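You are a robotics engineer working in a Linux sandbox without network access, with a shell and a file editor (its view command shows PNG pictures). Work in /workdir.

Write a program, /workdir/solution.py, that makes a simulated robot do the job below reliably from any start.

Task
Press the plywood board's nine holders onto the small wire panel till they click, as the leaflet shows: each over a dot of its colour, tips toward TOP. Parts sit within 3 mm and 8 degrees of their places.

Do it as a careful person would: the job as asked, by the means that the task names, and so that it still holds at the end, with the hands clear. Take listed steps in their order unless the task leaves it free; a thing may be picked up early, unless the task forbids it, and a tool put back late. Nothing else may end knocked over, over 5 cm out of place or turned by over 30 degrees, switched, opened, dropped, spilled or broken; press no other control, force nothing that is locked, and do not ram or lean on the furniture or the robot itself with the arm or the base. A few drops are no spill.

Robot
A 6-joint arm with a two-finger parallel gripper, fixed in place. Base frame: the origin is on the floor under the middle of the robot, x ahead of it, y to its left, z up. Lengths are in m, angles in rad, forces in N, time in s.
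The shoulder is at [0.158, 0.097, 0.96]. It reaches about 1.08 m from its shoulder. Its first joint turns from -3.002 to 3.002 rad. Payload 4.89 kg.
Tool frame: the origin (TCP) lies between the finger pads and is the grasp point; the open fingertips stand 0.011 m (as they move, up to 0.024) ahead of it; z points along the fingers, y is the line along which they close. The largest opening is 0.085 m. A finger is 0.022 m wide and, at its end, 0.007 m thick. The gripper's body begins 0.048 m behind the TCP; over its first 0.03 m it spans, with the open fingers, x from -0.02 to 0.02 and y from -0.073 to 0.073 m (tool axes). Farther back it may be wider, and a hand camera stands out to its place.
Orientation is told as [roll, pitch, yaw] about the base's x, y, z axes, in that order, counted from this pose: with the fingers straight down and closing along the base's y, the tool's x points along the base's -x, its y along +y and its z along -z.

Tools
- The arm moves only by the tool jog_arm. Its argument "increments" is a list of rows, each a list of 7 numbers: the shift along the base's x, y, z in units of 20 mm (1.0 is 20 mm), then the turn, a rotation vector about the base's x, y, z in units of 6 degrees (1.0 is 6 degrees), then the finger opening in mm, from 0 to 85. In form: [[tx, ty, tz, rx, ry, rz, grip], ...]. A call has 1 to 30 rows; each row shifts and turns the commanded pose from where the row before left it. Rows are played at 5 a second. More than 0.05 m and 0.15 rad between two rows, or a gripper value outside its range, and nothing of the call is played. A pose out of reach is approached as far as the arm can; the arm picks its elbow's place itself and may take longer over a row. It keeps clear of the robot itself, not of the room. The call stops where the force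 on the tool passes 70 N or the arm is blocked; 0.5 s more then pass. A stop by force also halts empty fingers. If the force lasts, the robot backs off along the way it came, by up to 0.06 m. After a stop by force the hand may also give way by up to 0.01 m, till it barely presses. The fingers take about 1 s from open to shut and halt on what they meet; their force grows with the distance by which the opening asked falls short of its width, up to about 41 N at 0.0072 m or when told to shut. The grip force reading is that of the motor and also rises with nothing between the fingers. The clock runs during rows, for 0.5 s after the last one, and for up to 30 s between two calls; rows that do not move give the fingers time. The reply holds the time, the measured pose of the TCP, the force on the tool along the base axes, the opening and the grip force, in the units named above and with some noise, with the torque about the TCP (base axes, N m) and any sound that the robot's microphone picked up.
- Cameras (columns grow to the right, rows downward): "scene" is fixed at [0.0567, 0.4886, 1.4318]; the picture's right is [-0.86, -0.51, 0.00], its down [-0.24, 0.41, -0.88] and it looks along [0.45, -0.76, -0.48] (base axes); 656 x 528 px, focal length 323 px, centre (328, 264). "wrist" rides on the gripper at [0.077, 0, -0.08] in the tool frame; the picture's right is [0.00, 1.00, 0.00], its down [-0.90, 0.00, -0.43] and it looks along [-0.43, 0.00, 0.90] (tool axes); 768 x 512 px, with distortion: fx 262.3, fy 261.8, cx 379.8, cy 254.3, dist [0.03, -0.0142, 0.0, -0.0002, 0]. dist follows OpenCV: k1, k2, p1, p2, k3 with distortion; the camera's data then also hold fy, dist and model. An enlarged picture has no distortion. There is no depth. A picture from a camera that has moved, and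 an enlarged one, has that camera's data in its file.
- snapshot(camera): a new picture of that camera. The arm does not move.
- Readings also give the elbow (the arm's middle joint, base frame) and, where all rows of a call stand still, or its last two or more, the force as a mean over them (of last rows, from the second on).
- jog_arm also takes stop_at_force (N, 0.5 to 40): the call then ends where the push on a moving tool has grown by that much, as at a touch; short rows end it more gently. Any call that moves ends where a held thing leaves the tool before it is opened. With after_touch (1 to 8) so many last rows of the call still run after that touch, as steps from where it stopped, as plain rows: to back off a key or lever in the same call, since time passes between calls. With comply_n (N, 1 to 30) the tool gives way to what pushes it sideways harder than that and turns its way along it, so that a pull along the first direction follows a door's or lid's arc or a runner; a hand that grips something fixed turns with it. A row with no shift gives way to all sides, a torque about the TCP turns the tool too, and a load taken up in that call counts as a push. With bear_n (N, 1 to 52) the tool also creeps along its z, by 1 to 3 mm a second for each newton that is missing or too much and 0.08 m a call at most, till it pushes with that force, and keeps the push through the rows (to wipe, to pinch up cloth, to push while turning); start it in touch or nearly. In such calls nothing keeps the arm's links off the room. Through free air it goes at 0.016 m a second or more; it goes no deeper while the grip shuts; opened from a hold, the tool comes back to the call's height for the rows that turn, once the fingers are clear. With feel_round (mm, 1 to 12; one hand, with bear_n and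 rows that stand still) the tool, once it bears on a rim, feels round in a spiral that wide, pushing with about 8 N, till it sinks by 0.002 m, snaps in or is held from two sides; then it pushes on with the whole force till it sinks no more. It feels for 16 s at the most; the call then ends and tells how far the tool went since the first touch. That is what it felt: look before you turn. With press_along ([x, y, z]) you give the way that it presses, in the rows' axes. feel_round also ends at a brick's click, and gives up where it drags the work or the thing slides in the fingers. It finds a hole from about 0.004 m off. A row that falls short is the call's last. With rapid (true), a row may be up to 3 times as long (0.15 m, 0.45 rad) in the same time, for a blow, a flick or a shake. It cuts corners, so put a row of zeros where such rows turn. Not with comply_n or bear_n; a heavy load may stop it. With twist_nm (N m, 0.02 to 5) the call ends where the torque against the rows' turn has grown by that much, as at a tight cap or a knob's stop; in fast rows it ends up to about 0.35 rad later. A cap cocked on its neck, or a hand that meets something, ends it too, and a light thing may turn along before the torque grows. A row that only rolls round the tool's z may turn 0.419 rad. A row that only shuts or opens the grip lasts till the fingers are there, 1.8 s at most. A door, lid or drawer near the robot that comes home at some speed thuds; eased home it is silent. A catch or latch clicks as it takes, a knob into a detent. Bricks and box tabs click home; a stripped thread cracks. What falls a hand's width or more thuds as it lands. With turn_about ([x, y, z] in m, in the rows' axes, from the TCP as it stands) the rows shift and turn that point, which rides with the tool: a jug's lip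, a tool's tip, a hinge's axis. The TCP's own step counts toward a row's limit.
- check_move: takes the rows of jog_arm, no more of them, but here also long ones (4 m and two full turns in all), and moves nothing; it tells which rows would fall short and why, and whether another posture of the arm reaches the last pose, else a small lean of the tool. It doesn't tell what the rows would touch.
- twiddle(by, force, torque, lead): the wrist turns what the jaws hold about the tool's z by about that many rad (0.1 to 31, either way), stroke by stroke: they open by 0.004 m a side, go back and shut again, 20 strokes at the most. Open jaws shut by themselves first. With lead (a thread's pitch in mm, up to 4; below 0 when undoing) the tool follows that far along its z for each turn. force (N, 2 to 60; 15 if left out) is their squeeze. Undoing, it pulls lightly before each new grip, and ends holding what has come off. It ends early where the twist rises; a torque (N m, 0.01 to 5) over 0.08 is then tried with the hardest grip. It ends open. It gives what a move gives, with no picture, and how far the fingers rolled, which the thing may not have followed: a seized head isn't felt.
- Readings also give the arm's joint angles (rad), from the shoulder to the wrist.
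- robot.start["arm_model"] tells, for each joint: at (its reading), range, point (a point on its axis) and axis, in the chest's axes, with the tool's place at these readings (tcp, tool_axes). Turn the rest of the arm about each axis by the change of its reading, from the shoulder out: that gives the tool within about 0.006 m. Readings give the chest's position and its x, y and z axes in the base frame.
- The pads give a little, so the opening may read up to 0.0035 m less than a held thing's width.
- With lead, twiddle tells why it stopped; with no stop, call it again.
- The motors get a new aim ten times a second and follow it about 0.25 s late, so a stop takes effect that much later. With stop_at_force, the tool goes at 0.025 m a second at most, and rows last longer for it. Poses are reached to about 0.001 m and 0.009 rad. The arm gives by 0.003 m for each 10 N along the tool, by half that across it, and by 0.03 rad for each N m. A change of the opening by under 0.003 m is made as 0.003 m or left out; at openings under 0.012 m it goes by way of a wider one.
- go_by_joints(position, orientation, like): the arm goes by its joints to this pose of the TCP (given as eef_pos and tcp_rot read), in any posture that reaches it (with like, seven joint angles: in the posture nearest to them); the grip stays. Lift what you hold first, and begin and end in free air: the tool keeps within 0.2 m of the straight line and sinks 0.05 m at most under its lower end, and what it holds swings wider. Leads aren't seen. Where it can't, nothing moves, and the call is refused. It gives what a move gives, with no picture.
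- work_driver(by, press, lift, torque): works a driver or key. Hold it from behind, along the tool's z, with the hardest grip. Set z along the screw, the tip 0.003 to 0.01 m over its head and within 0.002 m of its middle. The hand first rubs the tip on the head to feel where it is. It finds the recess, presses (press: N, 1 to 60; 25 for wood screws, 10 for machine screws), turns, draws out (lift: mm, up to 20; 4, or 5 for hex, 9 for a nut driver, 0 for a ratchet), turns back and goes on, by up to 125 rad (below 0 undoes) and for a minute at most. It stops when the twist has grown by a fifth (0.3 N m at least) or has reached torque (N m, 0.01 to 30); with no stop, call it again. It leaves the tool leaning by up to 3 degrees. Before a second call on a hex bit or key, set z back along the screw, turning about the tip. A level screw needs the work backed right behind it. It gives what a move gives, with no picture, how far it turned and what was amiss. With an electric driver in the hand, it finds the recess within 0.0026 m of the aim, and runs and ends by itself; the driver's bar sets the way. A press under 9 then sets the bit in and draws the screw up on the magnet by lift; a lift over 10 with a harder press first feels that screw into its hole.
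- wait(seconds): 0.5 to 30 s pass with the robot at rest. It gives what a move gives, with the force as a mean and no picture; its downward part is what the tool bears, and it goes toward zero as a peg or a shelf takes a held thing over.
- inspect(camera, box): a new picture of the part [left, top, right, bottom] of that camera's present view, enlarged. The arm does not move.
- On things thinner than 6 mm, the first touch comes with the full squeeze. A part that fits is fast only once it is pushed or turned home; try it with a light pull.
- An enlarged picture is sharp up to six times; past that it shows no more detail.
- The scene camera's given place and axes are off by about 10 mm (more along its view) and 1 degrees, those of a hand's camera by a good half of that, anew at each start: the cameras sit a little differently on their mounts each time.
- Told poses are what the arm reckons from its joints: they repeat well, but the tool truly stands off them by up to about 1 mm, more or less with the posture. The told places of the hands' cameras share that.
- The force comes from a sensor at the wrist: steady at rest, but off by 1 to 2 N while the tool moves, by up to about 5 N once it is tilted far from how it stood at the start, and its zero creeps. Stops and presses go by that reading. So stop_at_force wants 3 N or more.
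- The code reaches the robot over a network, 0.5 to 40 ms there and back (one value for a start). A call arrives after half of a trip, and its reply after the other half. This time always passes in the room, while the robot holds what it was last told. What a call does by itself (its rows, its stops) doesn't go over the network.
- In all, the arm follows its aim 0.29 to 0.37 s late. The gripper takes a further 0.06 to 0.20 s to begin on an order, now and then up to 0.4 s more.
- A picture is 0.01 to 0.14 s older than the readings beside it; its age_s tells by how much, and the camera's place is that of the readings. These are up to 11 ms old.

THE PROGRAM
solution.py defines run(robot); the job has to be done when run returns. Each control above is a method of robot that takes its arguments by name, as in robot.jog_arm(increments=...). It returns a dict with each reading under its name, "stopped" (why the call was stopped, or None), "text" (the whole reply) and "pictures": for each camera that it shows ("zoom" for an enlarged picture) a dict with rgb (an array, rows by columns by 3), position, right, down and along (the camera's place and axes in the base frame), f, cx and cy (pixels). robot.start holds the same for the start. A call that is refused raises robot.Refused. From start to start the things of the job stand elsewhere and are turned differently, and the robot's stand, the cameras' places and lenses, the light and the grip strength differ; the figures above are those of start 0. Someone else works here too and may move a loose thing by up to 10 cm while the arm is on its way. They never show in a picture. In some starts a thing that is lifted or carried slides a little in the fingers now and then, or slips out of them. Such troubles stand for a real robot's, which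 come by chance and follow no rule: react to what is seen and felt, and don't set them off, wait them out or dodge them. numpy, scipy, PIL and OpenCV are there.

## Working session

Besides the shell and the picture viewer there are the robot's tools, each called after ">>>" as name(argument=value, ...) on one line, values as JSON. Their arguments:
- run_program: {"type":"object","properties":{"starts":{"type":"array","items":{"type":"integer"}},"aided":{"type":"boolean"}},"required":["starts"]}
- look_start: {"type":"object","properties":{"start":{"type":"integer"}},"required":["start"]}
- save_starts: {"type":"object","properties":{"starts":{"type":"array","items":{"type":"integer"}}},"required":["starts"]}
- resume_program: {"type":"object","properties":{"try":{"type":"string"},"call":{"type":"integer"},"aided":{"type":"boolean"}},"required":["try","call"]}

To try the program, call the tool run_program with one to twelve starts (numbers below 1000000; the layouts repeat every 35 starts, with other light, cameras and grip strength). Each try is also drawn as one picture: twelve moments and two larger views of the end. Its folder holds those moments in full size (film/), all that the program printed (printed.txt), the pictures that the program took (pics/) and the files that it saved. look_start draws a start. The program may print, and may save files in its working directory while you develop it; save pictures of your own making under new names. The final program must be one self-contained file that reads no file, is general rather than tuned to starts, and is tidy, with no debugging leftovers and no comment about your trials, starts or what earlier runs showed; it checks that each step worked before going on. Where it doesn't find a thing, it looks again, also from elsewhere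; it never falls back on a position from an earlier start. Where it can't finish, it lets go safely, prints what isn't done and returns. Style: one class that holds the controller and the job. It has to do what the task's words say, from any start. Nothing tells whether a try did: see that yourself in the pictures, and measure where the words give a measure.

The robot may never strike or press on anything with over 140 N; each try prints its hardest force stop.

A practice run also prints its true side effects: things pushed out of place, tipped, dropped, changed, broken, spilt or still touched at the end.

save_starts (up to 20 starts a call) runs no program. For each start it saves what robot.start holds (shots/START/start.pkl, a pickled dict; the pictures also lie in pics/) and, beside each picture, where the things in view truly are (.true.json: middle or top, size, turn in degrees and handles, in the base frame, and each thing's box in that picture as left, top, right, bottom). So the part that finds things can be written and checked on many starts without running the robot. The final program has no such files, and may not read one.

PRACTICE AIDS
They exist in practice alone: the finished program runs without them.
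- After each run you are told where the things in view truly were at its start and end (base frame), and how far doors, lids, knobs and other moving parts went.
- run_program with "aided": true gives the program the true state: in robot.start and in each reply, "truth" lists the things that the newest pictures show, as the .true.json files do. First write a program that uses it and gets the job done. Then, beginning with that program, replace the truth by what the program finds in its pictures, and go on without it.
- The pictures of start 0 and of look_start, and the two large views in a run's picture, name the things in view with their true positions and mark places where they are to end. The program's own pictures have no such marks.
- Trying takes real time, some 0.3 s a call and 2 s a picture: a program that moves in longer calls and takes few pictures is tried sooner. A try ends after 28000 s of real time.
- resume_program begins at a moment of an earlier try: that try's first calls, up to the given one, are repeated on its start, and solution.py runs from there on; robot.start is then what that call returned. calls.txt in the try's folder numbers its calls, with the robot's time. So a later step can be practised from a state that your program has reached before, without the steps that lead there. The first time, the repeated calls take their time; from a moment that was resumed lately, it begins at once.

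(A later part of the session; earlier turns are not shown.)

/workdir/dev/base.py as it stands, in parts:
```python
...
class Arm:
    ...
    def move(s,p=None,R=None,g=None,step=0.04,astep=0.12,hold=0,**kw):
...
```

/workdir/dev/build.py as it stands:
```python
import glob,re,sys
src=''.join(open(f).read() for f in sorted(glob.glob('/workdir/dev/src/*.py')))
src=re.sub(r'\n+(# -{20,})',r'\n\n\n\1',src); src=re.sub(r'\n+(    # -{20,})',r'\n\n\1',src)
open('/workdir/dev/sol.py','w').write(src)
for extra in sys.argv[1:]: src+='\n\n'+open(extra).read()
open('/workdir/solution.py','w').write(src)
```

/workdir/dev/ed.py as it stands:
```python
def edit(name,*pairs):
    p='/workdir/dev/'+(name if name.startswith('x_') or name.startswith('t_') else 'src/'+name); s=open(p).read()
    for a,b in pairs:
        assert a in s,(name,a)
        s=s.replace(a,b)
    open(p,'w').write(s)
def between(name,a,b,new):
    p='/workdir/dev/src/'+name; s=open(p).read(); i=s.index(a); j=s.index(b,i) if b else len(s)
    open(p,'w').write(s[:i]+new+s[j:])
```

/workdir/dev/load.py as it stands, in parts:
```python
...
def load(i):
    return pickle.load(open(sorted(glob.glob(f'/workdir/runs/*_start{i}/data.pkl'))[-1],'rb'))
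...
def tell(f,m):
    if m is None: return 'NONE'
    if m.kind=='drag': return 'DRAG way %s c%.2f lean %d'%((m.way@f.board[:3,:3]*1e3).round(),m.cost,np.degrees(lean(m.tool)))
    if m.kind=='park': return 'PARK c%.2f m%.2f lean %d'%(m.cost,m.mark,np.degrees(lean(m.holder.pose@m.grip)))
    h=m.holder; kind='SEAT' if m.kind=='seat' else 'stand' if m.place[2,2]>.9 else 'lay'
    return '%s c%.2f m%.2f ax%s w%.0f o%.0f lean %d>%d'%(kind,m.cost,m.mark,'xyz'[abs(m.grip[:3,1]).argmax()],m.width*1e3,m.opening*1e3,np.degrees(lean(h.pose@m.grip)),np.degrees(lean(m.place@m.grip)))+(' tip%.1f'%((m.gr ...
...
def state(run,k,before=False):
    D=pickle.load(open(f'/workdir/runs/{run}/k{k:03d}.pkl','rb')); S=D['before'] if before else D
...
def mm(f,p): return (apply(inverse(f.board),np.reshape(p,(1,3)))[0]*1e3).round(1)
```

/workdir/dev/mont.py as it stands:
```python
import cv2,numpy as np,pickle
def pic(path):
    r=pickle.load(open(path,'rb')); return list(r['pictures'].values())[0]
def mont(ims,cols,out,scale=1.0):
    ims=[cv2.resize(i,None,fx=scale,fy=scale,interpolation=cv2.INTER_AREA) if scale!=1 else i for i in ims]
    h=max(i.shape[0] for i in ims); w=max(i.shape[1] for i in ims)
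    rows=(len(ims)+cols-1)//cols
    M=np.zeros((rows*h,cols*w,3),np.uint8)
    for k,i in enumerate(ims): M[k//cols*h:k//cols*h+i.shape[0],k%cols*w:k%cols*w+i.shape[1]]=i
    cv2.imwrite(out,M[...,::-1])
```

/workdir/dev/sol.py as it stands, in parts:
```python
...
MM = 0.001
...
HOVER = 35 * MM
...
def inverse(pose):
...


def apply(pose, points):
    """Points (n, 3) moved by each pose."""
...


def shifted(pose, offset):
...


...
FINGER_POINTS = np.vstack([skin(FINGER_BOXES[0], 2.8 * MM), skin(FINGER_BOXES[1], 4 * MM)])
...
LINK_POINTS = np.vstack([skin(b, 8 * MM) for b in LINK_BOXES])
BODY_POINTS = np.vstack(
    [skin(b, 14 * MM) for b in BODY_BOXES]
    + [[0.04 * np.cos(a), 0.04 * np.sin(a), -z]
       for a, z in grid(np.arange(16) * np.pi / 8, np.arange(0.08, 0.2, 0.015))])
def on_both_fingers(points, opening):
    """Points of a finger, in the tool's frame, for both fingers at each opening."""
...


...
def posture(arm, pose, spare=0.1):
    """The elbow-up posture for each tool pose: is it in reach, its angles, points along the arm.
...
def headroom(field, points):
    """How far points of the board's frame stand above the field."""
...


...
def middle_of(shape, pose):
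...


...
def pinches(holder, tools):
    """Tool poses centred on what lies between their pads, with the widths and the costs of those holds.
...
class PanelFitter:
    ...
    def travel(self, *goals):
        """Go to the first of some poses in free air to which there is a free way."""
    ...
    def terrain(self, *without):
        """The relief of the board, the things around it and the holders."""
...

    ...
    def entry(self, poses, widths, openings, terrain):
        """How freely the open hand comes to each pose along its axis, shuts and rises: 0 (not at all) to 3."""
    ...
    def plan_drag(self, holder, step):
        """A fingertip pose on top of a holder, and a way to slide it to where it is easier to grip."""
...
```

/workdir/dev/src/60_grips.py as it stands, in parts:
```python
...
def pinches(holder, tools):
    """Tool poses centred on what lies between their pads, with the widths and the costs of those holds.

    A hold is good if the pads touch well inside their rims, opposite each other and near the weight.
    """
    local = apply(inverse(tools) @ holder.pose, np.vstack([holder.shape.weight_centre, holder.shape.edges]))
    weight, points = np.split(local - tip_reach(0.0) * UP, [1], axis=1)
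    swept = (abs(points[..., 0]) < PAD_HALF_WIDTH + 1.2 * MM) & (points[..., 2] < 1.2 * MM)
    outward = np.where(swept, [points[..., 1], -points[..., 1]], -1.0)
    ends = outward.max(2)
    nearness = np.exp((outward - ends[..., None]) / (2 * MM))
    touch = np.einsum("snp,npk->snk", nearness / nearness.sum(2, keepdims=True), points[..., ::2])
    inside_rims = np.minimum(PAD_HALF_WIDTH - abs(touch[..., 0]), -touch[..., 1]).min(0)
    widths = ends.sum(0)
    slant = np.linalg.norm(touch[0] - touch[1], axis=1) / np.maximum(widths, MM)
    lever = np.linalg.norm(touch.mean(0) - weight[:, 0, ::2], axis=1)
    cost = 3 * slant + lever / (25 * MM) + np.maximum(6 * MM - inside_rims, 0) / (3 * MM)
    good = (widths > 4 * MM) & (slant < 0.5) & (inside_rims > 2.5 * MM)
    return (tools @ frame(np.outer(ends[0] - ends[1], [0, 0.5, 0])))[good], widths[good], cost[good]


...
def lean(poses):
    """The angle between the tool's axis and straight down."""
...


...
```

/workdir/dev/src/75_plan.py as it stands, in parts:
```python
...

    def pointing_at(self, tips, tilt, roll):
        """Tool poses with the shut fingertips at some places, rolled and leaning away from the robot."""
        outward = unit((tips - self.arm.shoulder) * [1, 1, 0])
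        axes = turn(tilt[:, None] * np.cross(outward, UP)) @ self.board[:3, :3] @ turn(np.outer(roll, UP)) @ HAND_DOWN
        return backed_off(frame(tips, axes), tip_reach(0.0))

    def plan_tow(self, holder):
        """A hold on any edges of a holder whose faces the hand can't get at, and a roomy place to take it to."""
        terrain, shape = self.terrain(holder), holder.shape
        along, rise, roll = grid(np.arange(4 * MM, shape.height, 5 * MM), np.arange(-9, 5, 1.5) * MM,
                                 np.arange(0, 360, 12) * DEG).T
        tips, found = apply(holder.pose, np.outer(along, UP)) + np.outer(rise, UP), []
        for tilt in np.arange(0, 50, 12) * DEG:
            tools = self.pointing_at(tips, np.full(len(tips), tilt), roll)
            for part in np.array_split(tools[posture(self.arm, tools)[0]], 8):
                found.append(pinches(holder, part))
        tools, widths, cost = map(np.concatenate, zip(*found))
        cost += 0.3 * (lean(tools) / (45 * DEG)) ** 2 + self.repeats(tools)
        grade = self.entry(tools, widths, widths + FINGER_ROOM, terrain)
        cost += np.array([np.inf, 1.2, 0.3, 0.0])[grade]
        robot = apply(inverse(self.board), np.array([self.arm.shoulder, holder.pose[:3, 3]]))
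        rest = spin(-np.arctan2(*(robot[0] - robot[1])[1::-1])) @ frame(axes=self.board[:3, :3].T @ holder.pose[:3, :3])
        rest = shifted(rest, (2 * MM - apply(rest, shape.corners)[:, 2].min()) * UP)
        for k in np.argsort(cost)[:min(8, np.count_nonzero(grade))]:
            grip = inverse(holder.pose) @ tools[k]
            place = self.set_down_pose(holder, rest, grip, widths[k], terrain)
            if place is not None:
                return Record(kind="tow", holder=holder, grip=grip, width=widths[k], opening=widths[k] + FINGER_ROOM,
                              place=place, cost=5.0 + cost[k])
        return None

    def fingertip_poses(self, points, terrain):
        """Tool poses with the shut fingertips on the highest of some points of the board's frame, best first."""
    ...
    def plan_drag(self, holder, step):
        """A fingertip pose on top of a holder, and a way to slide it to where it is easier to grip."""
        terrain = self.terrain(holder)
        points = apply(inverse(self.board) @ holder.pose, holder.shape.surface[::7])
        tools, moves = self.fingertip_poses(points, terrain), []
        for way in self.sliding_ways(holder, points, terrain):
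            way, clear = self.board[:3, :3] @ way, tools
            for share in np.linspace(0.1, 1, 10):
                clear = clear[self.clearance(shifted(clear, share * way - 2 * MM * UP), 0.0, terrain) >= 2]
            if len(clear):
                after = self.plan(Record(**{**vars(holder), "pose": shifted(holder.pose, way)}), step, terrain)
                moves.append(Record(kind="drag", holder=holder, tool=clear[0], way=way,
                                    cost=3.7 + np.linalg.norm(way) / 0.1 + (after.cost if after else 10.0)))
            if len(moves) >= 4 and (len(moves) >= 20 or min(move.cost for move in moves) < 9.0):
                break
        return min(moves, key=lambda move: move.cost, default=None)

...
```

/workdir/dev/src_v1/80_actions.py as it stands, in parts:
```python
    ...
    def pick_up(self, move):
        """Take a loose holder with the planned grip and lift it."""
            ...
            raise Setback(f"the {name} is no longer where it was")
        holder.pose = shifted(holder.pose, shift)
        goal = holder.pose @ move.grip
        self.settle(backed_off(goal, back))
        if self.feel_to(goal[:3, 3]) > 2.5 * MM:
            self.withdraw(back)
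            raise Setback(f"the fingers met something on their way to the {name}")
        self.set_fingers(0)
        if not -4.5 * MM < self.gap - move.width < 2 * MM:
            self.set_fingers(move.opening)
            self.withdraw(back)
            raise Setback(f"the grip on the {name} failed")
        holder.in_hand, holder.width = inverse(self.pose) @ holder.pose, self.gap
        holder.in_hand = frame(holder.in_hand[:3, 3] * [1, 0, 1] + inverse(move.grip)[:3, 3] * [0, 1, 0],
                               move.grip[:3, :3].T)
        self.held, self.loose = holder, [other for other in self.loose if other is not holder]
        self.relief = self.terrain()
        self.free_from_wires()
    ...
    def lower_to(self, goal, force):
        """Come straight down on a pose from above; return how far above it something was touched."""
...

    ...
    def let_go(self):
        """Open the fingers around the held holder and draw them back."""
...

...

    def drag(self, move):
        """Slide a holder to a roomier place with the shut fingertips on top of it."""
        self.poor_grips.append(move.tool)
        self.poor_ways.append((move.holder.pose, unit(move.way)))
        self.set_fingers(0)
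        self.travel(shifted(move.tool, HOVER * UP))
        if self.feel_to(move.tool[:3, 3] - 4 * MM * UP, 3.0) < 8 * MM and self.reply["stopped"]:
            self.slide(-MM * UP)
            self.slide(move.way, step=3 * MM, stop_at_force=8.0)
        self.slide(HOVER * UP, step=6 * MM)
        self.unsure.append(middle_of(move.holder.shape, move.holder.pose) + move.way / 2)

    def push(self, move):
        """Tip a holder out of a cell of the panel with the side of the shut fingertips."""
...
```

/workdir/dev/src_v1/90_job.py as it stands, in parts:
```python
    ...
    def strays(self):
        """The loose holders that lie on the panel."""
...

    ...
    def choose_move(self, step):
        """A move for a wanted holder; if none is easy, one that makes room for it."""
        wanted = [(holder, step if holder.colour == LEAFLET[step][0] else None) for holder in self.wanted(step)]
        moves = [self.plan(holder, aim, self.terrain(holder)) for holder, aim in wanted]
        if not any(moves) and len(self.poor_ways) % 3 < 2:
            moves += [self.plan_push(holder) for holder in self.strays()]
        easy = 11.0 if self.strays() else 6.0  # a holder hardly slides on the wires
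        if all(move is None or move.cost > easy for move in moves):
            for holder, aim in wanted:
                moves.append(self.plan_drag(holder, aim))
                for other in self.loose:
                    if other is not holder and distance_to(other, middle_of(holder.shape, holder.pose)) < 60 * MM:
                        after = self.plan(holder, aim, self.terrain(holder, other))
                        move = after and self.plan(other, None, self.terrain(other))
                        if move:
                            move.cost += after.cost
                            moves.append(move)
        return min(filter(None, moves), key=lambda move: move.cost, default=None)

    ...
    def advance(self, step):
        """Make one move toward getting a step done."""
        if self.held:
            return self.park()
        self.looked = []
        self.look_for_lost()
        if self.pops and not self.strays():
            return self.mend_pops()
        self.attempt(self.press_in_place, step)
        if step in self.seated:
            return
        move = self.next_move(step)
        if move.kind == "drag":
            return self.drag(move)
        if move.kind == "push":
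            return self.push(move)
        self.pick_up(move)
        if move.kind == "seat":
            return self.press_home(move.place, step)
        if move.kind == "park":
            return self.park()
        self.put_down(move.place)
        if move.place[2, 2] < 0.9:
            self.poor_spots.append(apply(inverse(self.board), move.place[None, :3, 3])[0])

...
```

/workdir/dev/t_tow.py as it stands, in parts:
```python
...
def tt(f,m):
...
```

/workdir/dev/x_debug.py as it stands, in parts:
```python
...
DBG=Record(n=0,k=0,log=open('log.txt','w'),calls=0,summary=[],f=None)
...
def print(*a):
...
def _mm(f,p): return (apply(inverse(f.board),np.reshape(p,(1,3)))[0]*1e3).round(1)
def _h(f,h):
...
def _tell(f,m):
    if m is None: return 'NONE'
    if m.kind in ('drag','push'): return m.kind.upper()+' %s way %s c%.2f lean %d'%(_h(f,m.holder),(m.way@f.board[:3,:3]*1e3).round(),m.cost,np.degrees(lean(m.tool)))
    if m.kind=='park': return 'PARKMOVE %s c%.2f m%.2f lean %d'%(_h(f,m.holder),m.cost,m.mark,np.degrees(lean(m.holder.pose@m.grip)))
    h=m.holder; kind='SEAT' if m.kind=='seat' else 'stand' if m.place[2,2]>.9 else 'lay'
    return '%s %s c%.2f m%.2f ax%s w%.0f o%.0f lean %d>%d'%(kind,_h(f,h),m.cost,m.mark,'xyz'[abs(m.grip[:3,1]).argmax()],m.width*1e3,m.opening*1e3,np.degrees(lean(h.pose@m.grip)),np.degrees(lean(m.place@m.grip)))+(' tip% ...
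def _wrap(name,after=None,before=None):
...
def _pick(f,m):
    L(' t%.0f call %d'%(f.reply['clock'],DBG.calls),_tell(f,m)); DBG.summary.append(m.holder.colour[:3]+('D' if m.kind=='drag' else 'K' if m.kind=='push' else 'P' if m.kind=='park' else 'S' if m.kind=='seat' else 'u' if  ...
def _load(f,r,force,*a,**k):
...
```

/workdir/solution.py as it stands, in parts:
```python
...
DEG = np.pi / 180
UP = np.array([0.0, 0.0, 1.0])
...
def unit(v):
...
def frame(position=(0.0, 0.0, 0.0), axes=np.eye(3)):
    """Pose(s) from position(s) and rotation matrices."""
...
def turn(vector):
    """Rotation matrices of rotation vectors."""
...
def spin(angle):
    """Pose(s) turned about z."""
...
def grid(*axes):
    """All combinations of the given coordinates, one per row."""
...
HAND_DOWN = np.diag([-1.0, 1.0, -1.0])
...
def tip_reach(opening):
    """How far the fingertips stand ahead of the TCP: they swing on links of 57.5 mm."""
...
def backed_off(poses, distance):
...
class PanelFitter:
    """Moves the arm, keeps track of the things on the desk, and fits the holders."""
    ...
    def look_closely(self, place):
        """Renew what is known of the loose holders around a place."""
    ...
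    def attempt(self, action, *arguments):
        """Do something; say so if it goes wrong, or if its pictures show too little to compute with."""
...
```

```bash
cd /workdir; python3 - <<'E'
import sys; sys.path.insert(0,'dev')
from ed import *
edit('75_plan.py',('''    def pointing_at(self, tips, tilt, roll):
        """Tool poses with the shut fingertips at some places, rolled and leaning away from the robot."""
        outward = unit((tips - self.arm.shoulder) * [1, 1, 0])
''','''    def pointing_at(self, tips, tilt, roll, veer=0.0):
        """Tool poses with the shut fingertips at some places, rolled and leaning about away from the robot."""
        outward = unit((tips - self.arm.shoulder) * [1, 1, 0]) @ turn(veer * UP)
'''),
('''        for tilt in np.arange(0, 50, 12) * DEG:
            tools = self.pointing_at(tips, np.full(len(tips), tilt), roll)
''','''        for tilt, veer in np.vstack([(0, 0), grid([15, 30, 45], [-40, 0, 40])]) * DEG:
            tools = self.pointing_at(tips, np.full(len(tips), tilt), roll, veer)
'''))
E
python3 dev/build.py; cp dev/final_v1.py solution.py; cd dev; export OMP_NUM_THREADS=1 PYTHONPATH=.:$PYTHONPATH; python3 t_tow.py
```

```text
040_start30 10 [281.  144.9  -1.9] TOW c9.58 w10.9 lean 44 closing(holder)[-0.43 -0.13  0.89] closing(board)[ 0.29 -0.93 -0.23] tips[290.17  93.82  12.28] to [194.4  11.2  10.4] 1.1s 172
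040_start30 14 [271.8 148.3  -1.1] TOW c7.14 w21.6 lean 29 closing(holder)[ 0.36 -0.93  0.03] closing(board)[0.84 0.41 0.37] tips[272.96 144.43   3.89] to [188.2   9.4  10.6] 1.1s 174
040_start30 17 [274.1 151.7  -1.3] NONE 0.9s 177
040_start30 25 [279.  151.5   0.4] TOW c6.84 w24.1 lean 29 closing(holder)[ 0.63  0.2  -0.75] closing(board)[-0.06  0.96  0.26] tips[291.78 145.6    3.99] to [179.5   3.7  12.4] 1.0s 177
040_start30 30 [283.2 150.9   0.3] TOW c7.05 w24.9 lean 29 closing(holder)[ 0.7   0.29 -0.65] closing(board)[0.13 0.93 0.34] tips[296.35 142.77   4.19] to [180.8   5.   12.4] 1.0s 178
040_start31 6 [201.3 124.    2.5] TOW c5.14 w52.3 lean 0 closing(holder)[0.38 0.24 0.9 ] closing(board)[0.99 0.1  0.  ] tips[222.98 122.27  -4.78] to [253.3  69.   14.6] 2.3s 178
040_start31 10 [202.4 125.    3.2] TOW c5.52 w52.0 lean 0 closing(holder)[0.31 0.23 0.92] closing(board)[ 0.99 -0.1  -0.  ] tips[223.9  121.22  -5.83] to [252.1   7.7  15.2] 2.3s 178
040_start31 16 [197.5 134.1   2.4] TOW c5.75 w48.7 lean 0 closing(holder)[-0.19 -0.1  -0.98] closing(board)[-0.87  0.5  -0.  ] tips[212.75 115.69   3.31] to [255.3  71.1  14.5] 2.2s 178
```

```bash
cd /workdir; cat > /tmp/c.py <<'E'
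from load import *
import json
for k in (10,17):
  f,D=state('040_start30',k)
  h=[h for h in f.loose if h.colour=='green'][0]; t=f.terrain(h)
  print(k,(inverse(f.board)@h.pose)[:3,:3])
  c=apply(h.pose,np.array([[0,0,7.5e-3]]))[0]
  roll=np.arange(0,360,6)*DEG
  for tilt,veer in np.vstack([(0, 0), grid([10,20, 30, 45], [-40,-20, 0,20, 40])]):
    T=f.pointing_at(np.tile(c-3*MM*UP,(len(roll),1)),np.full(len(roll),tilt*DEG),roll,veer*DEG)
    g=f.entry(T,0.022,0.031,t); r=posture(f.arm,T)[0]
    L=inverse(f.board)@T
    b=headroom(t.body,apply(L,BODY_POINTS)).min(1)>0
    l=headroom(t.links,apply(L,on_both_fingers(LINK_POINTS,np.full(len(T),.031)))).min(1)>0
    n=headroom(t.fingers[0],apply(L,on_both_fingers(FINGER_POINTS,np.full(len(T),.031)))).min(1)>0
    a=headroom(t.arm,apply(inverse(f.board),posture(f.arm,T)[2])).min(1)>0
    print('%3d %3d'%(tilt,veer),''.join(str(g[i]) if g[i] else '.' if not r[i] else 'b' if not b[i] else 'a' if not a[i] else 'l' if not l[i] else 'f' if not n[i] else '?' for i in range(len(T))))
cl=f.clutter; s=cl[(cl[:,0]>.26)&(cl[:,0]<.335)&(cl[:,1]>.12)&(cl[:,1]<.2)]; print(len(s),s.min(0)*1e3,s.max(0)*1e3)
E
cd dev; export OMP_NUM_THREADS=1 PYTHONPATH=.:$PYTHONPATH; python3 /tmp/c.py; ls ../shots | head -30; python3 - <<'E'
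import json,glob
for t in json.load(open(sorted(glob.glob('/workdir/shots/0/pics/*scene*.true.json'))[0])):
    print(t if isinstance(t,str) else {k:v for k,v in t.items() if k!='box'}) if 'eaf' in str(t) or 'scale' in str(t) or 'plywood' in str(t) else None
E
```

```text
10 [[-0.04 -0.99  0.16]
 [ 0.21 -0.17 -0.96]
 [ 0.98 -0.    0.22]]
  0   0 ............................................................
 10 -40 ............................................................
 10 -20 ............................................................
 10   0 ............................................................
 10  20 ............................................................
 10  40 ............................................................
 20 -40 ............................................................
 20 -20 bbbbbbbbbbbbbbbbbbbbbbbbbbbbbbbbbbbbbbb....bbbbbbbbbbbbbbbbb
 20   0 bbffbbbbbbbbbbbbbbbbbbbbbbbbbbbbbbbbbbb....bbbbbbbbbbbbbbbbb
 20  20 ffffffbbbbbbbbbbbbbbffffbbbbbbbbbbbbbbb....bbbbbbbffffffffff
 20  40 ............................................................
 30 -40 bbbbbbbbbbbbbbbbbbbbbbbbbbbbbbbbbbbbbbb....bbbbbbbbbbbbbbbbb
 30 -20 bbbbbbbbbbbbbbbbbbbbbbbbbbbbbbbbbbbbbbb....bbbbbbbbbbbbbbbbb
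 30   0 bbbblbbbbbbbbbbbbbbbbblbbbbbbbbbbbbbbbb....bbbbbbbbbllbbbbbb
 30  20 lfffbfllbbbbbbbbbbbllllllbbbbbbbbbbbllb....bbbbbblllllllllll
 30  40 llbbbbbbblllllffflllllllllllfflllllllll....lffflllllllllllff
 45 -40 bbbbbbbbbbbbbbbbbbbbbbbbbbbbbbbbbbbbbbb....bbbbbbbbbbbbbbbbb
 45 -20 bbbbbbbbbbbbbbbbbbbbbbbbbbbbbbbbbbbbbbb.....bbbbbbbbbbbbbbbb
 45   0 bbbbbbbbbbbbbbbbbbbbbbbbbbbbbbbbbbbbbbb....bbbbbbbbbbbbbbbbb
 45  20 bbbbbbbbbbbbbbbbbbbbbbbbbbbbbbbbbbbbblf....bbbbbbbbbbbbbbbbb
 45  40 bbbbbbbbbbbbbbbbbbbbbbbbbbbbbbblbblbbbb....bbbbbbbbbbbbbbbbb
17 [[-0.05 -0.97  0.25]
 [ 0.17 -0.25 -0.95]
 [ 0.98 -0.    0.18]]
  0   0 ............................................................
 10 -40 ............................................................
 10 -20 ............................................................
 10   0 ............................................................
 10  20 ............................................................
 10  40 ............................................................
 20 -40 ............................................................
 20 -20 bbbbbbbbbbbbbbbbbbbbbbbbbbbbbbbbbbbbbbb....bbbbbbbbbbbbbbbbb
 20   0 fffffbbbbbbbbbbbbbbbbfbbbbbbbbbbbbbbbbb....bbbbbbbbffffffffb
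 20  20 ffffffbbbbbbbbbbbffffffbbbbbbbbbbbbbbbb....bbbbfffffffffffff
 20  40 ............................................................
 30 -40 bbbbbbbbbbbbbbbbbbbbbbbbbbbbbbbbbbbbbbb....bbbbbbbbbbbbbbbbb
 30 -20 bbbbbbbbbbbbbbbbbbbbbbbbbbbbbbbbbbbbbbb....bbbbbbbbbbbbbbbbb
 30   0 llllfbbbbbbbbbbbbbbbbllbbbbbbbbbbbbbbbb....bbbbbbbblllllllll
 30  20 lfffbfbbbbbbbbbbbflllllllbbbbbbbbbbfllb....bbbbfllllllllllll
 30  40 fflbbbbbbbbbbblbbfllllllblllflfflllllll....blbbfllllllblllfl
 45 -40 bbbbbbbbbbbbbbbbbbbbbbbbbbbbbbbbbbbbbbb....bbbbbbbbbbbbbbbbb
 45 -20 bbbbbbbbbbbbbbbbbbbbbbbbbbbbbbbbbbbbbbbb....bbbbbbbbbbbbbbbb
 45   0 bbbbbbbbbbbbbbbbbbbbbbbbbbbbbbbbbbbbbbb.....bbbbbbbbbbbbbbbb
 45  20 bbbbbbbbbbbbbbbbbbbbbbbbbbbbbbbbbbbblll....lbbbbbbbbbbbbbbbb
 45  40 bbbbbbbbbbbbbbbbbbbbbbbbbbbbbbblllbbbbb....bbbbbbbbbbbbbbbbb
177 [261. 164.  -3.] [324. 199.  13.]
0
1
10
11
110
12
13
14
145
15
16
17
18
180
19
2
215
250
285
3
320
355
390
4
40
425
460
495
5
530
```

View /workdir/runs/040_start30/k010.jpg

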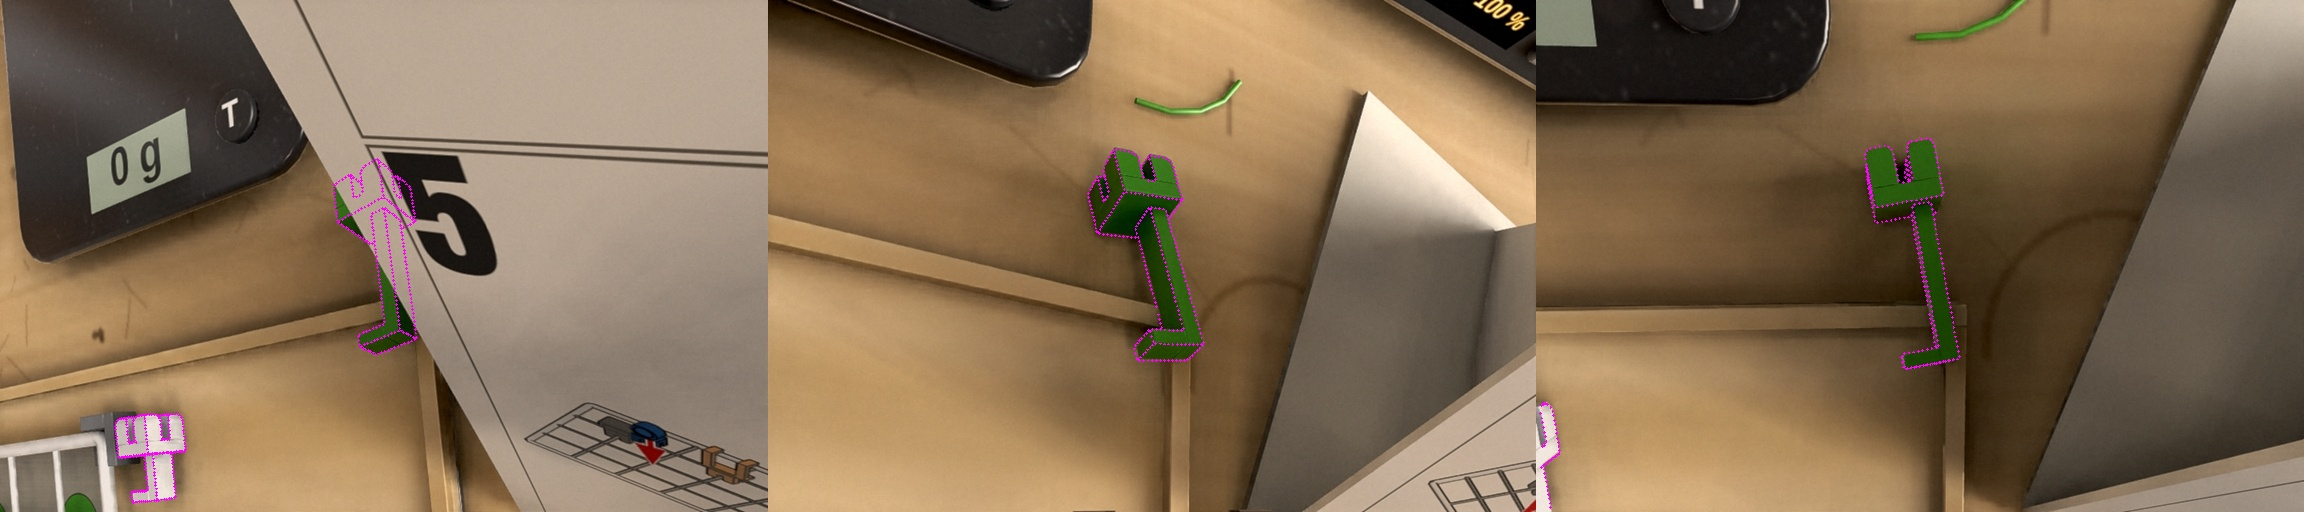

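```bash
cd /workdir; python3 - <<'E'
import sys; sys.path.insert(0,'dev')
from ed import *
edit('75_plan.py',('''    def pointing_at(self, tips, tilt, roll, veer=0.0):
        """Tool poses with the shut fingertips at some places, rolled and leaning about away from the robot."""
        outward = unit((tips - self.arm.shoulder) * [1, 1, 0]) @ turn(veer * UP)
''','''    def pointing_at(self, tips, tilt, roll):
        """Tool poses with the shut fingertips at some places, rolled and leaning away from the robot."""
        outward = unit((tips - self.arm.shoulder) * [1, 1, 0])
'''))
between('75_plan.py','        along, rise, roll = grid(np.arange(4 * MM, shape.height','        tools, widths, cost = map(np.concatenate','''        found = [pinches(holder, self.random_tools(holder)[:400]) for _ in range(80)]
''')
edit('75_plan.py',('''    def plan_tow(self, holder):''','''    def random_tools(self, holder, count=2000):
        """Tool poses within reach that point at a holder from above in all sorts of ways."""
        depth, tilt, azimuth, roll = self.chance.uniform(0, [8 * MM, 50 * DEG, 2 * np.pi, 2 * np.pi], (count, 4)).T
        tips = apply(holder.pose, self.chance.choice(holder.shape.surface, count)) - np.outer(depth, UP)
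        tools = frame(tips) @ spin(azimuth) @ frame(axes=turn(np.outer(tilt, [1, 0, 0])) @ HAND_DOWN) @ spin(roll)
        tools = backed_off(tools, tip_reach(0.0))
        return tools[posture(self.arm, tools)[0]]

    def plan_tow(self, holder):'''))
E
python3 dev/build.py; cp dev/final_v1.py solution.py; cd dev; export OMP_NUM_THREADS=1 PYTHONPATH=.:$PYTHONPATH; python3 t_tow.py
```

```text
040_start30 10 [281.  144.9  -1.9] TOW c6.68 w59.6 lean 33 closing(holder)[-0.17 -0.16  0.97] closing(board)[ 0.32 -0.95  0.04] tips[291.47 120.     5.81] to [194.4  11.2  10.4] 1.6s 171
040_start30 14 [271.8 148.3  -1.1] TOW c6.55 w60.4 lean 38 closing(holder)[-0.15  0.22  0.96] closing(board)[ 0.19 -0.98  0.03] tips[290.02 124.14   7.44] to [188.2   9.4  10.6] 1.8s 175
040_start30 17 [274.1 151.7  -1.3] TOW c7.15 w26.4 lean 19 closing(holder)[ 0.45 -0.63 -0.63] closing(board)[0.43 0.84 0.33] tips[268.61 148.44   0.23] to [192.2  10.9  10.5] 1.7s 176
040_start30 25 [279.  151.5   0.4] TOW c7.27 w22.5 lean 22 closing(holder)[0.91 0.36 0.19] closing(board)[0.81 0.48 0.34] tips[280.72 153.24   1.81] to [189.8  -6.   12.4] 1.5s 176
040_start30 30 [283.2 150.9   0.3] TOW c7.21 w21.3 lean 21 closing(holder)[ 0.43  0.17 -0.89] closing(board)[-0.24  0.94  0.24] tips[280.07 143.04   0.44] to [180.8   5.   12.4] 1.5s 178
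040_start31 6 [201.3 124.    2.5] TOW c5.09 w51.9 lean 4 closing(holder)[0.39 0.16 0.91] closing(board)[ 1.    0.07 -0.07] tips[222.64 122.29  -4.93] to [253.3  69.   14.6] 2.8s 178
040_start31 10 [202.4 125.    3.2] TOW c5.28 w52.5 lean 0 closing(holder)[0.41 0.3  0.86] closing(board)[1.   0.03 0.  ] tips[223.33 119.62  -6.31] to [251.7  67.   15.2] 2.7s 178
040_start31 16 [197.5 134.1   2.4] TOW c5.55 w52.1 lean 1 closing(holder)[-0.52 -0.35 -0.78] closing(board)[-1.    0.07 -0.02] tips[216.14 120.6   -6.79] to [255.3  71.1  14.5] 2.7s 178
```

```bash
cd /workdir; python3 - <<'E'
import sys; sys.path.insert(0,'dev')
from ed import *
edit('60_grips.py',('''    widths = ends.sum(0)
    slant = np.linalg.norm(touch[0] - touch[1], axis=1) / np.maximum(widths, MM)
''','''    widths = np.maximum(ends.sum(0), MM)
    slant = np.linalg.norm(touch[0] - touch[1], axis=1) / widths
'''),('''    return (tools @ frame(np.outer(ends[0] - ends[1], [0, 0.5, 0])))[good], widths[good], cost[good]
''','''    centring = np.stack([0 * widths, (ends[0] - ends[1]) / 2, tip_reach(0.0) - tip_reach(widths)], -1)
    return (tools @ frame(centring))[good], widths[good], cost[good]
'''))
edit('80_actions.py',('''        if not -4.5 * MM < self.gap - move.width < 2 * MM:
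''','''        least = 2.5 * MM if move.kind == "tow" else move.width - 4.5 * MM  # pinched by its edges, it may turn
        if not least < self.gap < move.width + 2 * MM:
'''),('''    def drag(self, move):''','''    def tow(self, move):
        """Pinch a holder and carry it low to a roomy place, there to lie as it may."""
        self.unsure.append(middle_of(move.holder.shape, move.holder.pose))
        self.pick_up(move)
        self.unsure[-1] = middle_of(move.holder.shape, move.place)
        self.poor_spots.append(apply(inverse(self.board), self.unsure[-1][None])[0] * [1, 1, 0])
        self.travel(shifted(move.place @ move.grip, HOVER * UP))
        self.lower_to(move.place @ move.grip, 3.0)
        self.let_go()

    def drag(self, move):'''))
edit('90_job.py',('''                moves.append(self.plan_drag(holder, aim))
''','''                moves += [self.plan_drag(holder, aim), None if self.strays() else self.plan_tow(holder)]
'''),('''        if move.kind == "drag":
            return self.drag(move)
        if move.kind == "push":
            return self.push(move)
''','''        shifts = {"tow": self.tow, "drag": self.drag, "push": self.push}
        if move.kind in shifts:
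            return shifts[move.kind](move)
'''))
edit('x_debug.py',("    if m.kind=='park': return","    if m.kind=='tow': return 'TOW %s c%.2f w%.1f lean %d closing%s to %s'%(_h(f,m.holder),m.cost,m.width*1e3,np.degrees(lean(m.holder.pose@m.grip)),m.grip[:3,1],_mm(f,m.place[:3,3]))\n    if m.kind=='park': return"),
("'P' if m.kind=='park'","'T' if m.kind=='tow' else 'P' if m.kind=='park'"))
E
grep -h -E "DRAG|PARKMOVE| lay " runs/01[134]_*/log.txt runs/026_*/log.txt runs/031_*/log.txt | sed -E 's/.*(DRAG|PARKMOVE|lay) ([a-z]+).* (c[0-9.]+) .*/\1 \2 \3/' | sort -k1,1 -k3,3V | tr '\n' ';'; echo; grep -E "DRAG|look#" runs/026_start35/log.txt | grep -A1 DRAG | cut -c1-150 | head -30
```

```text
DRAG green c7.05;DRAG green c7.05;DRAG blue c7.21;DRAG green c7.23;DRAG white c7.25;DRAG orange c7.31;DRAG white c7.35;DRAG blue c9.92;DRAG blue c12.26;DRAG blue c14.00;DRAG blue c14.00;DRAG blue c14.00;DRAG blue c14.00;DRAG blue c14.00;DRAG blue c14.00;DRAG blue c14.00;lay black c3.20;lay black c3.20;lay black c3.20;lay black c3.20;lay black c3.20;lay black c3.20;lay black c3.20;lay green c3.23;lay green c3.23;lay green c3.23;lay green c3.23;lay green c3.23;lay green c3.23;lay black c3.24;lay blue c3.24;lay blue c3.24;lay blue c3.24;lay blue c3.24;lay blue c3.24;lay blue c3.24;lay blue c3.24;lay green c3.24;lay white c3.24;lay white c3.24;lay white c3.24;lay white c3.24;lay white c3.24;lay white c3.24;lay white c3.24;lay white c3.24;lay white c3.24;lay white c3.24;lay white c3.24;lay white c3.24;lay white c3.24;lay white c3.24;lay blue c3.25;lay blue c3.25;lay blue c3.25;lay blue c3.25;lay blue c3.25;lay blue c3.25;lay blue c3.25;lay blue c3.25;lay green c3.25;lay white c3.25;lay white c3.25;lay white c3.25;lay white c3.25;lay white c3.25;lay white c3.25;lay white c3.25;lay green c3.26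;lay black c3.27;lay black c3.27;lay black c3.27;lay blue c3.27;lay blue c3.27;lay green c3.27;lay white c3.27;lay white c3.27;lay white c3.27;lay white c3.27;lay white c3.28;lay green c3.30;lay white c3.33;lay white c3.33;lay black c3.34;lay blue c3.34;lay white c3.34;lay white c3.34;lay green c3.35;lay white c3.35;lay white c3.35;lay white c3.35;lay white c3.35;lay white c3.38;lay white c3.38;lay black c3.40;lay black c3.40;lay black c3.40;lay white c3.45;lay black c3.48;lay black c3.48;lay white c3.48;lay orange c3.56;lay orange c3.56;lay orange c3.57;lay orange c3.57;lay orange c3.57;lay white c3.60;lay white c3.60;lay white c3.60;lay green c3.63;lay orange c3.63;lay orange c3.63;lay green c3.75;lay orange c3.77;lay white c3.83;lay white c3.83;lay white c3.83;lay white c3.83;lay green c3.86;lay orange c3.86;lay black c3.88;lay white c3.90;lay white c3.90;lay green c3.93;lay green c3.93;lay green c3.93;lay black c3.98;lay white c4.09;lay white c4.09;lay white c4.09;lay green c4.11;lay green c4.11;lay black c4.18;lay orange c4.19;lay green c4.27;lay white c4.27;lay blue c4.28;lay blue c4.28;lay orange c4.31;lay orange c4.31;lay orange c4.31;lay green c4.33;lay blue c4.38;lay orange c4.38;lay white c4.38;lay white c4.40;lay blue c4.41;lay blue c4.41;lay blue c4.41;lay blue c4.41;lay blue c4.41;lay blue c4.41;lay blue c4.42;lay orange c4.43;lay green c4.44;lay green c4.44;lay green c4.44;lay green c4.45;lay blue c4.48;lay blue c4.48;lay blue c4.48;lay green c4.48;lay blue c4.51;lay orange c4.51;lay green c4.54;lay orange c4.64;lay orange c4.64;lay blue c4.71;lay green c4.73;lay blue c4.78;lay orange c4.83;lay orange c4.85;lay white c4.85;lay orange c4.86;lay orange c4.91;lay blue c5.15;lay blue c6.01;lay blue c6.07;lay white c6.22;lay green c6.23;lay green c6.23;lay green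 c6.25;lay green c6.26;lay orange c6.96;lay orange c7.53;
 t751 call 391 DRAG blue[-211  117   -1] el0 az169 s1.71 way [-9.  2.  0.] c14.00 lean 0
  look#16 call 403 [-216.  118.   -1.] 3 views: blue[-220  119   -1] el0 az169 s1.79 | white[-177  116   -1] el0 az-179 s1.78
 t779 call 403 DRAG blue[-220  119   -1] el0 az169 s1.79 way [-9. -0.  0.] c14.00 lean 0
  look#17 call 415 [-224.  119.   -1.] 3 views: blue[-228  118   -1] el0 az169 s1.79 | white[-176  116   -1] el0 az-179 s1.76
 t810 call 415 DRAG blue[-228  118   -1] el0 az169 s1.79 way [9. 2. 0.] c14.00 lean 0
  look#18 call 427 [-223.  119.   -1.] 3 views: blue[-219  120   -1] el0 az169 s1.78 | white[-176  116   -1] el0 az-179 s1.75
 t838 call 427 DRAG blue[-219  120   -1] el0 az169 s1.78 way [ 9. -2.  0.] c14.00 lean 0
  look#19 call 439 [-215.  119.   -1.] 3 views: white[-176  116   -1] el0 az-179 s1.77 | blue[-210  118   -1] el0 az169 s1.68
--
 t896 call 451 DRAG blue[-210  118    0] el0 az169 s1.70 way [-2.  9.  0.] c14.00 lean 0
  look#22 call 463 [-212.  122.   -0.] 3 views: blue[-213  126   -1] el0 az169 s1.78 | white[-177  116   -1] el0 az-179 s1.77
 t923 call 463 DRAG blue[-213  126   -1] el0 az169 s1.78 way [-6. -6.  0.] c14.00 lean 0
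  look#23 call 475 [-216.  123.   -1.] 3 views: blue[-219  120   -1] el0 az169 s1.80 | white[-176  116   -1] el0 az-179 s1.75
 t948 call 475 DRAG blue[-219  120   -1] el0 az169 s1.80 way [-9. -2.  0.] c14.00 lean 0
  look#24 call 487 [-223.  119.   -1.] 3 views: blue[-228  118   -1] el0 az169 s1.80 | white[-176  116   -1] el0 az-179 s1.78
 t978 call 487 DRAG blue[-228  118   -1] el0 az169 s1.80 way [-45.  -0.   0.] c12.26 lean 0
  look#25 call 499 [-250.  118.   -1.] 3 views: white[-176  116   -1] el0 az-179 s1.78 | blue[-273  117   -1] el0 az169 s1.81
```

```bash
cd /workdir; python3 - <<'E'
import sys; sys.path.insert(0,'dev')
from ed import *
edit('80_actions.py',('''        self.unsure.append(middle_of(move.holder.shape, move.holder.pose))
        self.pick_up(move)
        self.unsure[-1] = middle_of(move.holder.shape, move.place)
        self.poor_spots.append(apply(inverse(self.board), self.unsure[-1][None])[0] * [1, 1, 0])
        self.travel(shifted(move.place @ move.grip, HOVER * UP))
        self.lower_to(move.place @ move.grip, 3.0)
        self.let_go()
''','''        start, end = (middle_of(move.holder.shape, pose) for pose in (move.holder.pose, move.place))
        self.poor_spots.append(apply(inverse(self.board), end[None])[0])
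        self.unsure.append(start)
        self.pick_up(move)
        self.travel(shifted(move.place @ move.grip, HOVER * UP))
        self.lower_to(move.place @ move.grip, 3.0)
        self.let_go()
        self.unsure[-1] = end
'''))
edit('75_plan.py',('''place=place, cost=5.0 + cost[k])''','''place=place, cost=5.0 + 3 * len(self.poor_spots) + cost[k])'''),
('''        tools, moves = self.fingertip_poses(points, terrain), []
''','''        inner = points[np.linalg.norm((points - points.mean(0))[:, :2], axis=1) < 16 * MM]
        tools, moves, effort = self.fingertip_poses(inner, terrain), [], 3.7 + 0.5 * len(self.poor_ways)
'''),('cost=3.7 + np.linalg.norm(way) / 0.1','cost=effort + np.linalg.norm(way) / 0.1'),('min(move.cost for move in moves) < 9.0','min(move.cost for move in moves) < effort + 5.3'))
E
cat > dev/x_tow.py <<'E'
_pin0=pinches
def pinches(holder,tools):
    t,w,c=_pin0(holder,tools); keep=c>DBG.floor
    return t[keep],w[keep],c[keep]
def _job(f):
    f.attempt(f.learn_desk); DBG.step=0
    places=[middle_of(h.shape,h.pose) for h in f.loose]
    for i,p in enumerate(places):
        def go():
            f.look_closely(p)
            h=min(f.loose,key=lambda h: np.linalg.norm(middle_of(h.shape,h.pose)-p))
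            DBG.floor=(0.0,1.0,1.6)[i%3]
            m=f.plan_tow(h)
            if m is None: return print('notow')
            f.tow(m)
        f.poor_spots=[]; f.poor_grips=[]
        f.attempt(go)
        if f.held: f.attempt(f.park)
        f.attempt(f.look_for_lost)
    f.attempt(f.stand_clear)
_wrap('let_go',None,lambda f: L('   letgo gap %.1f'%(f.gap*1e3),np.round(f.reply['wrist_force'],1)))
_wrap('free_from_wires',None,lambda f: L('   gripped gap %.1f'%(f.gap*1e3),np.round(f.reply['wrist_force'],1)))
PanelFitter.do_job=_job
E
python3 dev/build.py dev/x_debug.py dev/x_watch.py dev/x_tow.py; cd dev; export OMP_NUM_THREADS=1 PYTHONPATH=.:$PYTHONPATH; python3 t_tow.py | cut -c1-100; cat > /tmp/c.py <<'E'
from t_tow import *
for run,k,col,step in (('026_start35',16,'blue',4),('040_start30',10,'green',3),('040_start31',6,'orange',1)):
    f,D=state(run,k)
    for h in f.loose:
        if h.colour==col: print(run,mm(f,h.pose[:3,3]),tt(f,f.plan_tow(h))[:80],tell(f,f.plan_drag(h,step)))
E
python3 /tmp/c.py
```

```text
040_start30 10 [281.  144.9  -1.9] TOW c6.84 w21.6 lean 21 closing(holder)[ 0.28 -0.95  0.14] closin
040_start30 14 [271.8 148.3  -1.1] TOW c6.66 w21.4 lean 19 closing(holder)[-0.32  0.93  0.17] closin
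040_start30 17 [274.1 151.7  -1.3] TOW c7.15 w26.4 lean 19 closing(holder)[ 0.45 -0.63 -0.63] closin
040_start30 25 [279.  151.5   0.4] TOW c7.27 w22.5 lean 22 closing(holder)[0.91 0.36 0.19] closing(b
040_start30 30 [283.2 150.9   0.3] TOW c7.21 w21.3 lean 21 closing(holder)[ 0.43  0.17 -0.89] closin
040_start31 6 [201.3 124.    2.5] TOW c5.10 w52.1 lean 5 closing(holder)[-0.4  -0.18 -0.9 ] closing(
040_start31 10 [202.4 125.    3.2] TOW c5.28 w52.5 lean 0 closing(holder)[0.41 0.3  0.86] closing(bo
040_start31 16 [197.5 134.1   2.4] TOW c5.70 w52.2 lean 3 closing(holder)[0.5  0.26 0.83] closing(bo
026_start35 [-203.6  116.    -1. ] NONE DRAG way [-81.  -0.   0.] c9.25 lean 0
040_start30 [281.  144.9  -1.9] TOW c6.84 w21.6 lean 21 closing(holder)[ 0.28 -0.95  0.14] closing(board)[0.95 0 DRAG way [-45.  -0.   0.] c6.35 lean 14
040_start31 [201.3 124.    2.5] TOW c5.10 w52.1 lean 5 closing(holder)[-0.4  -0.18 -0.9 ] closing(board)[-0.99 - DRAG way [52. 14.  0.] c11.62 lean 0
```

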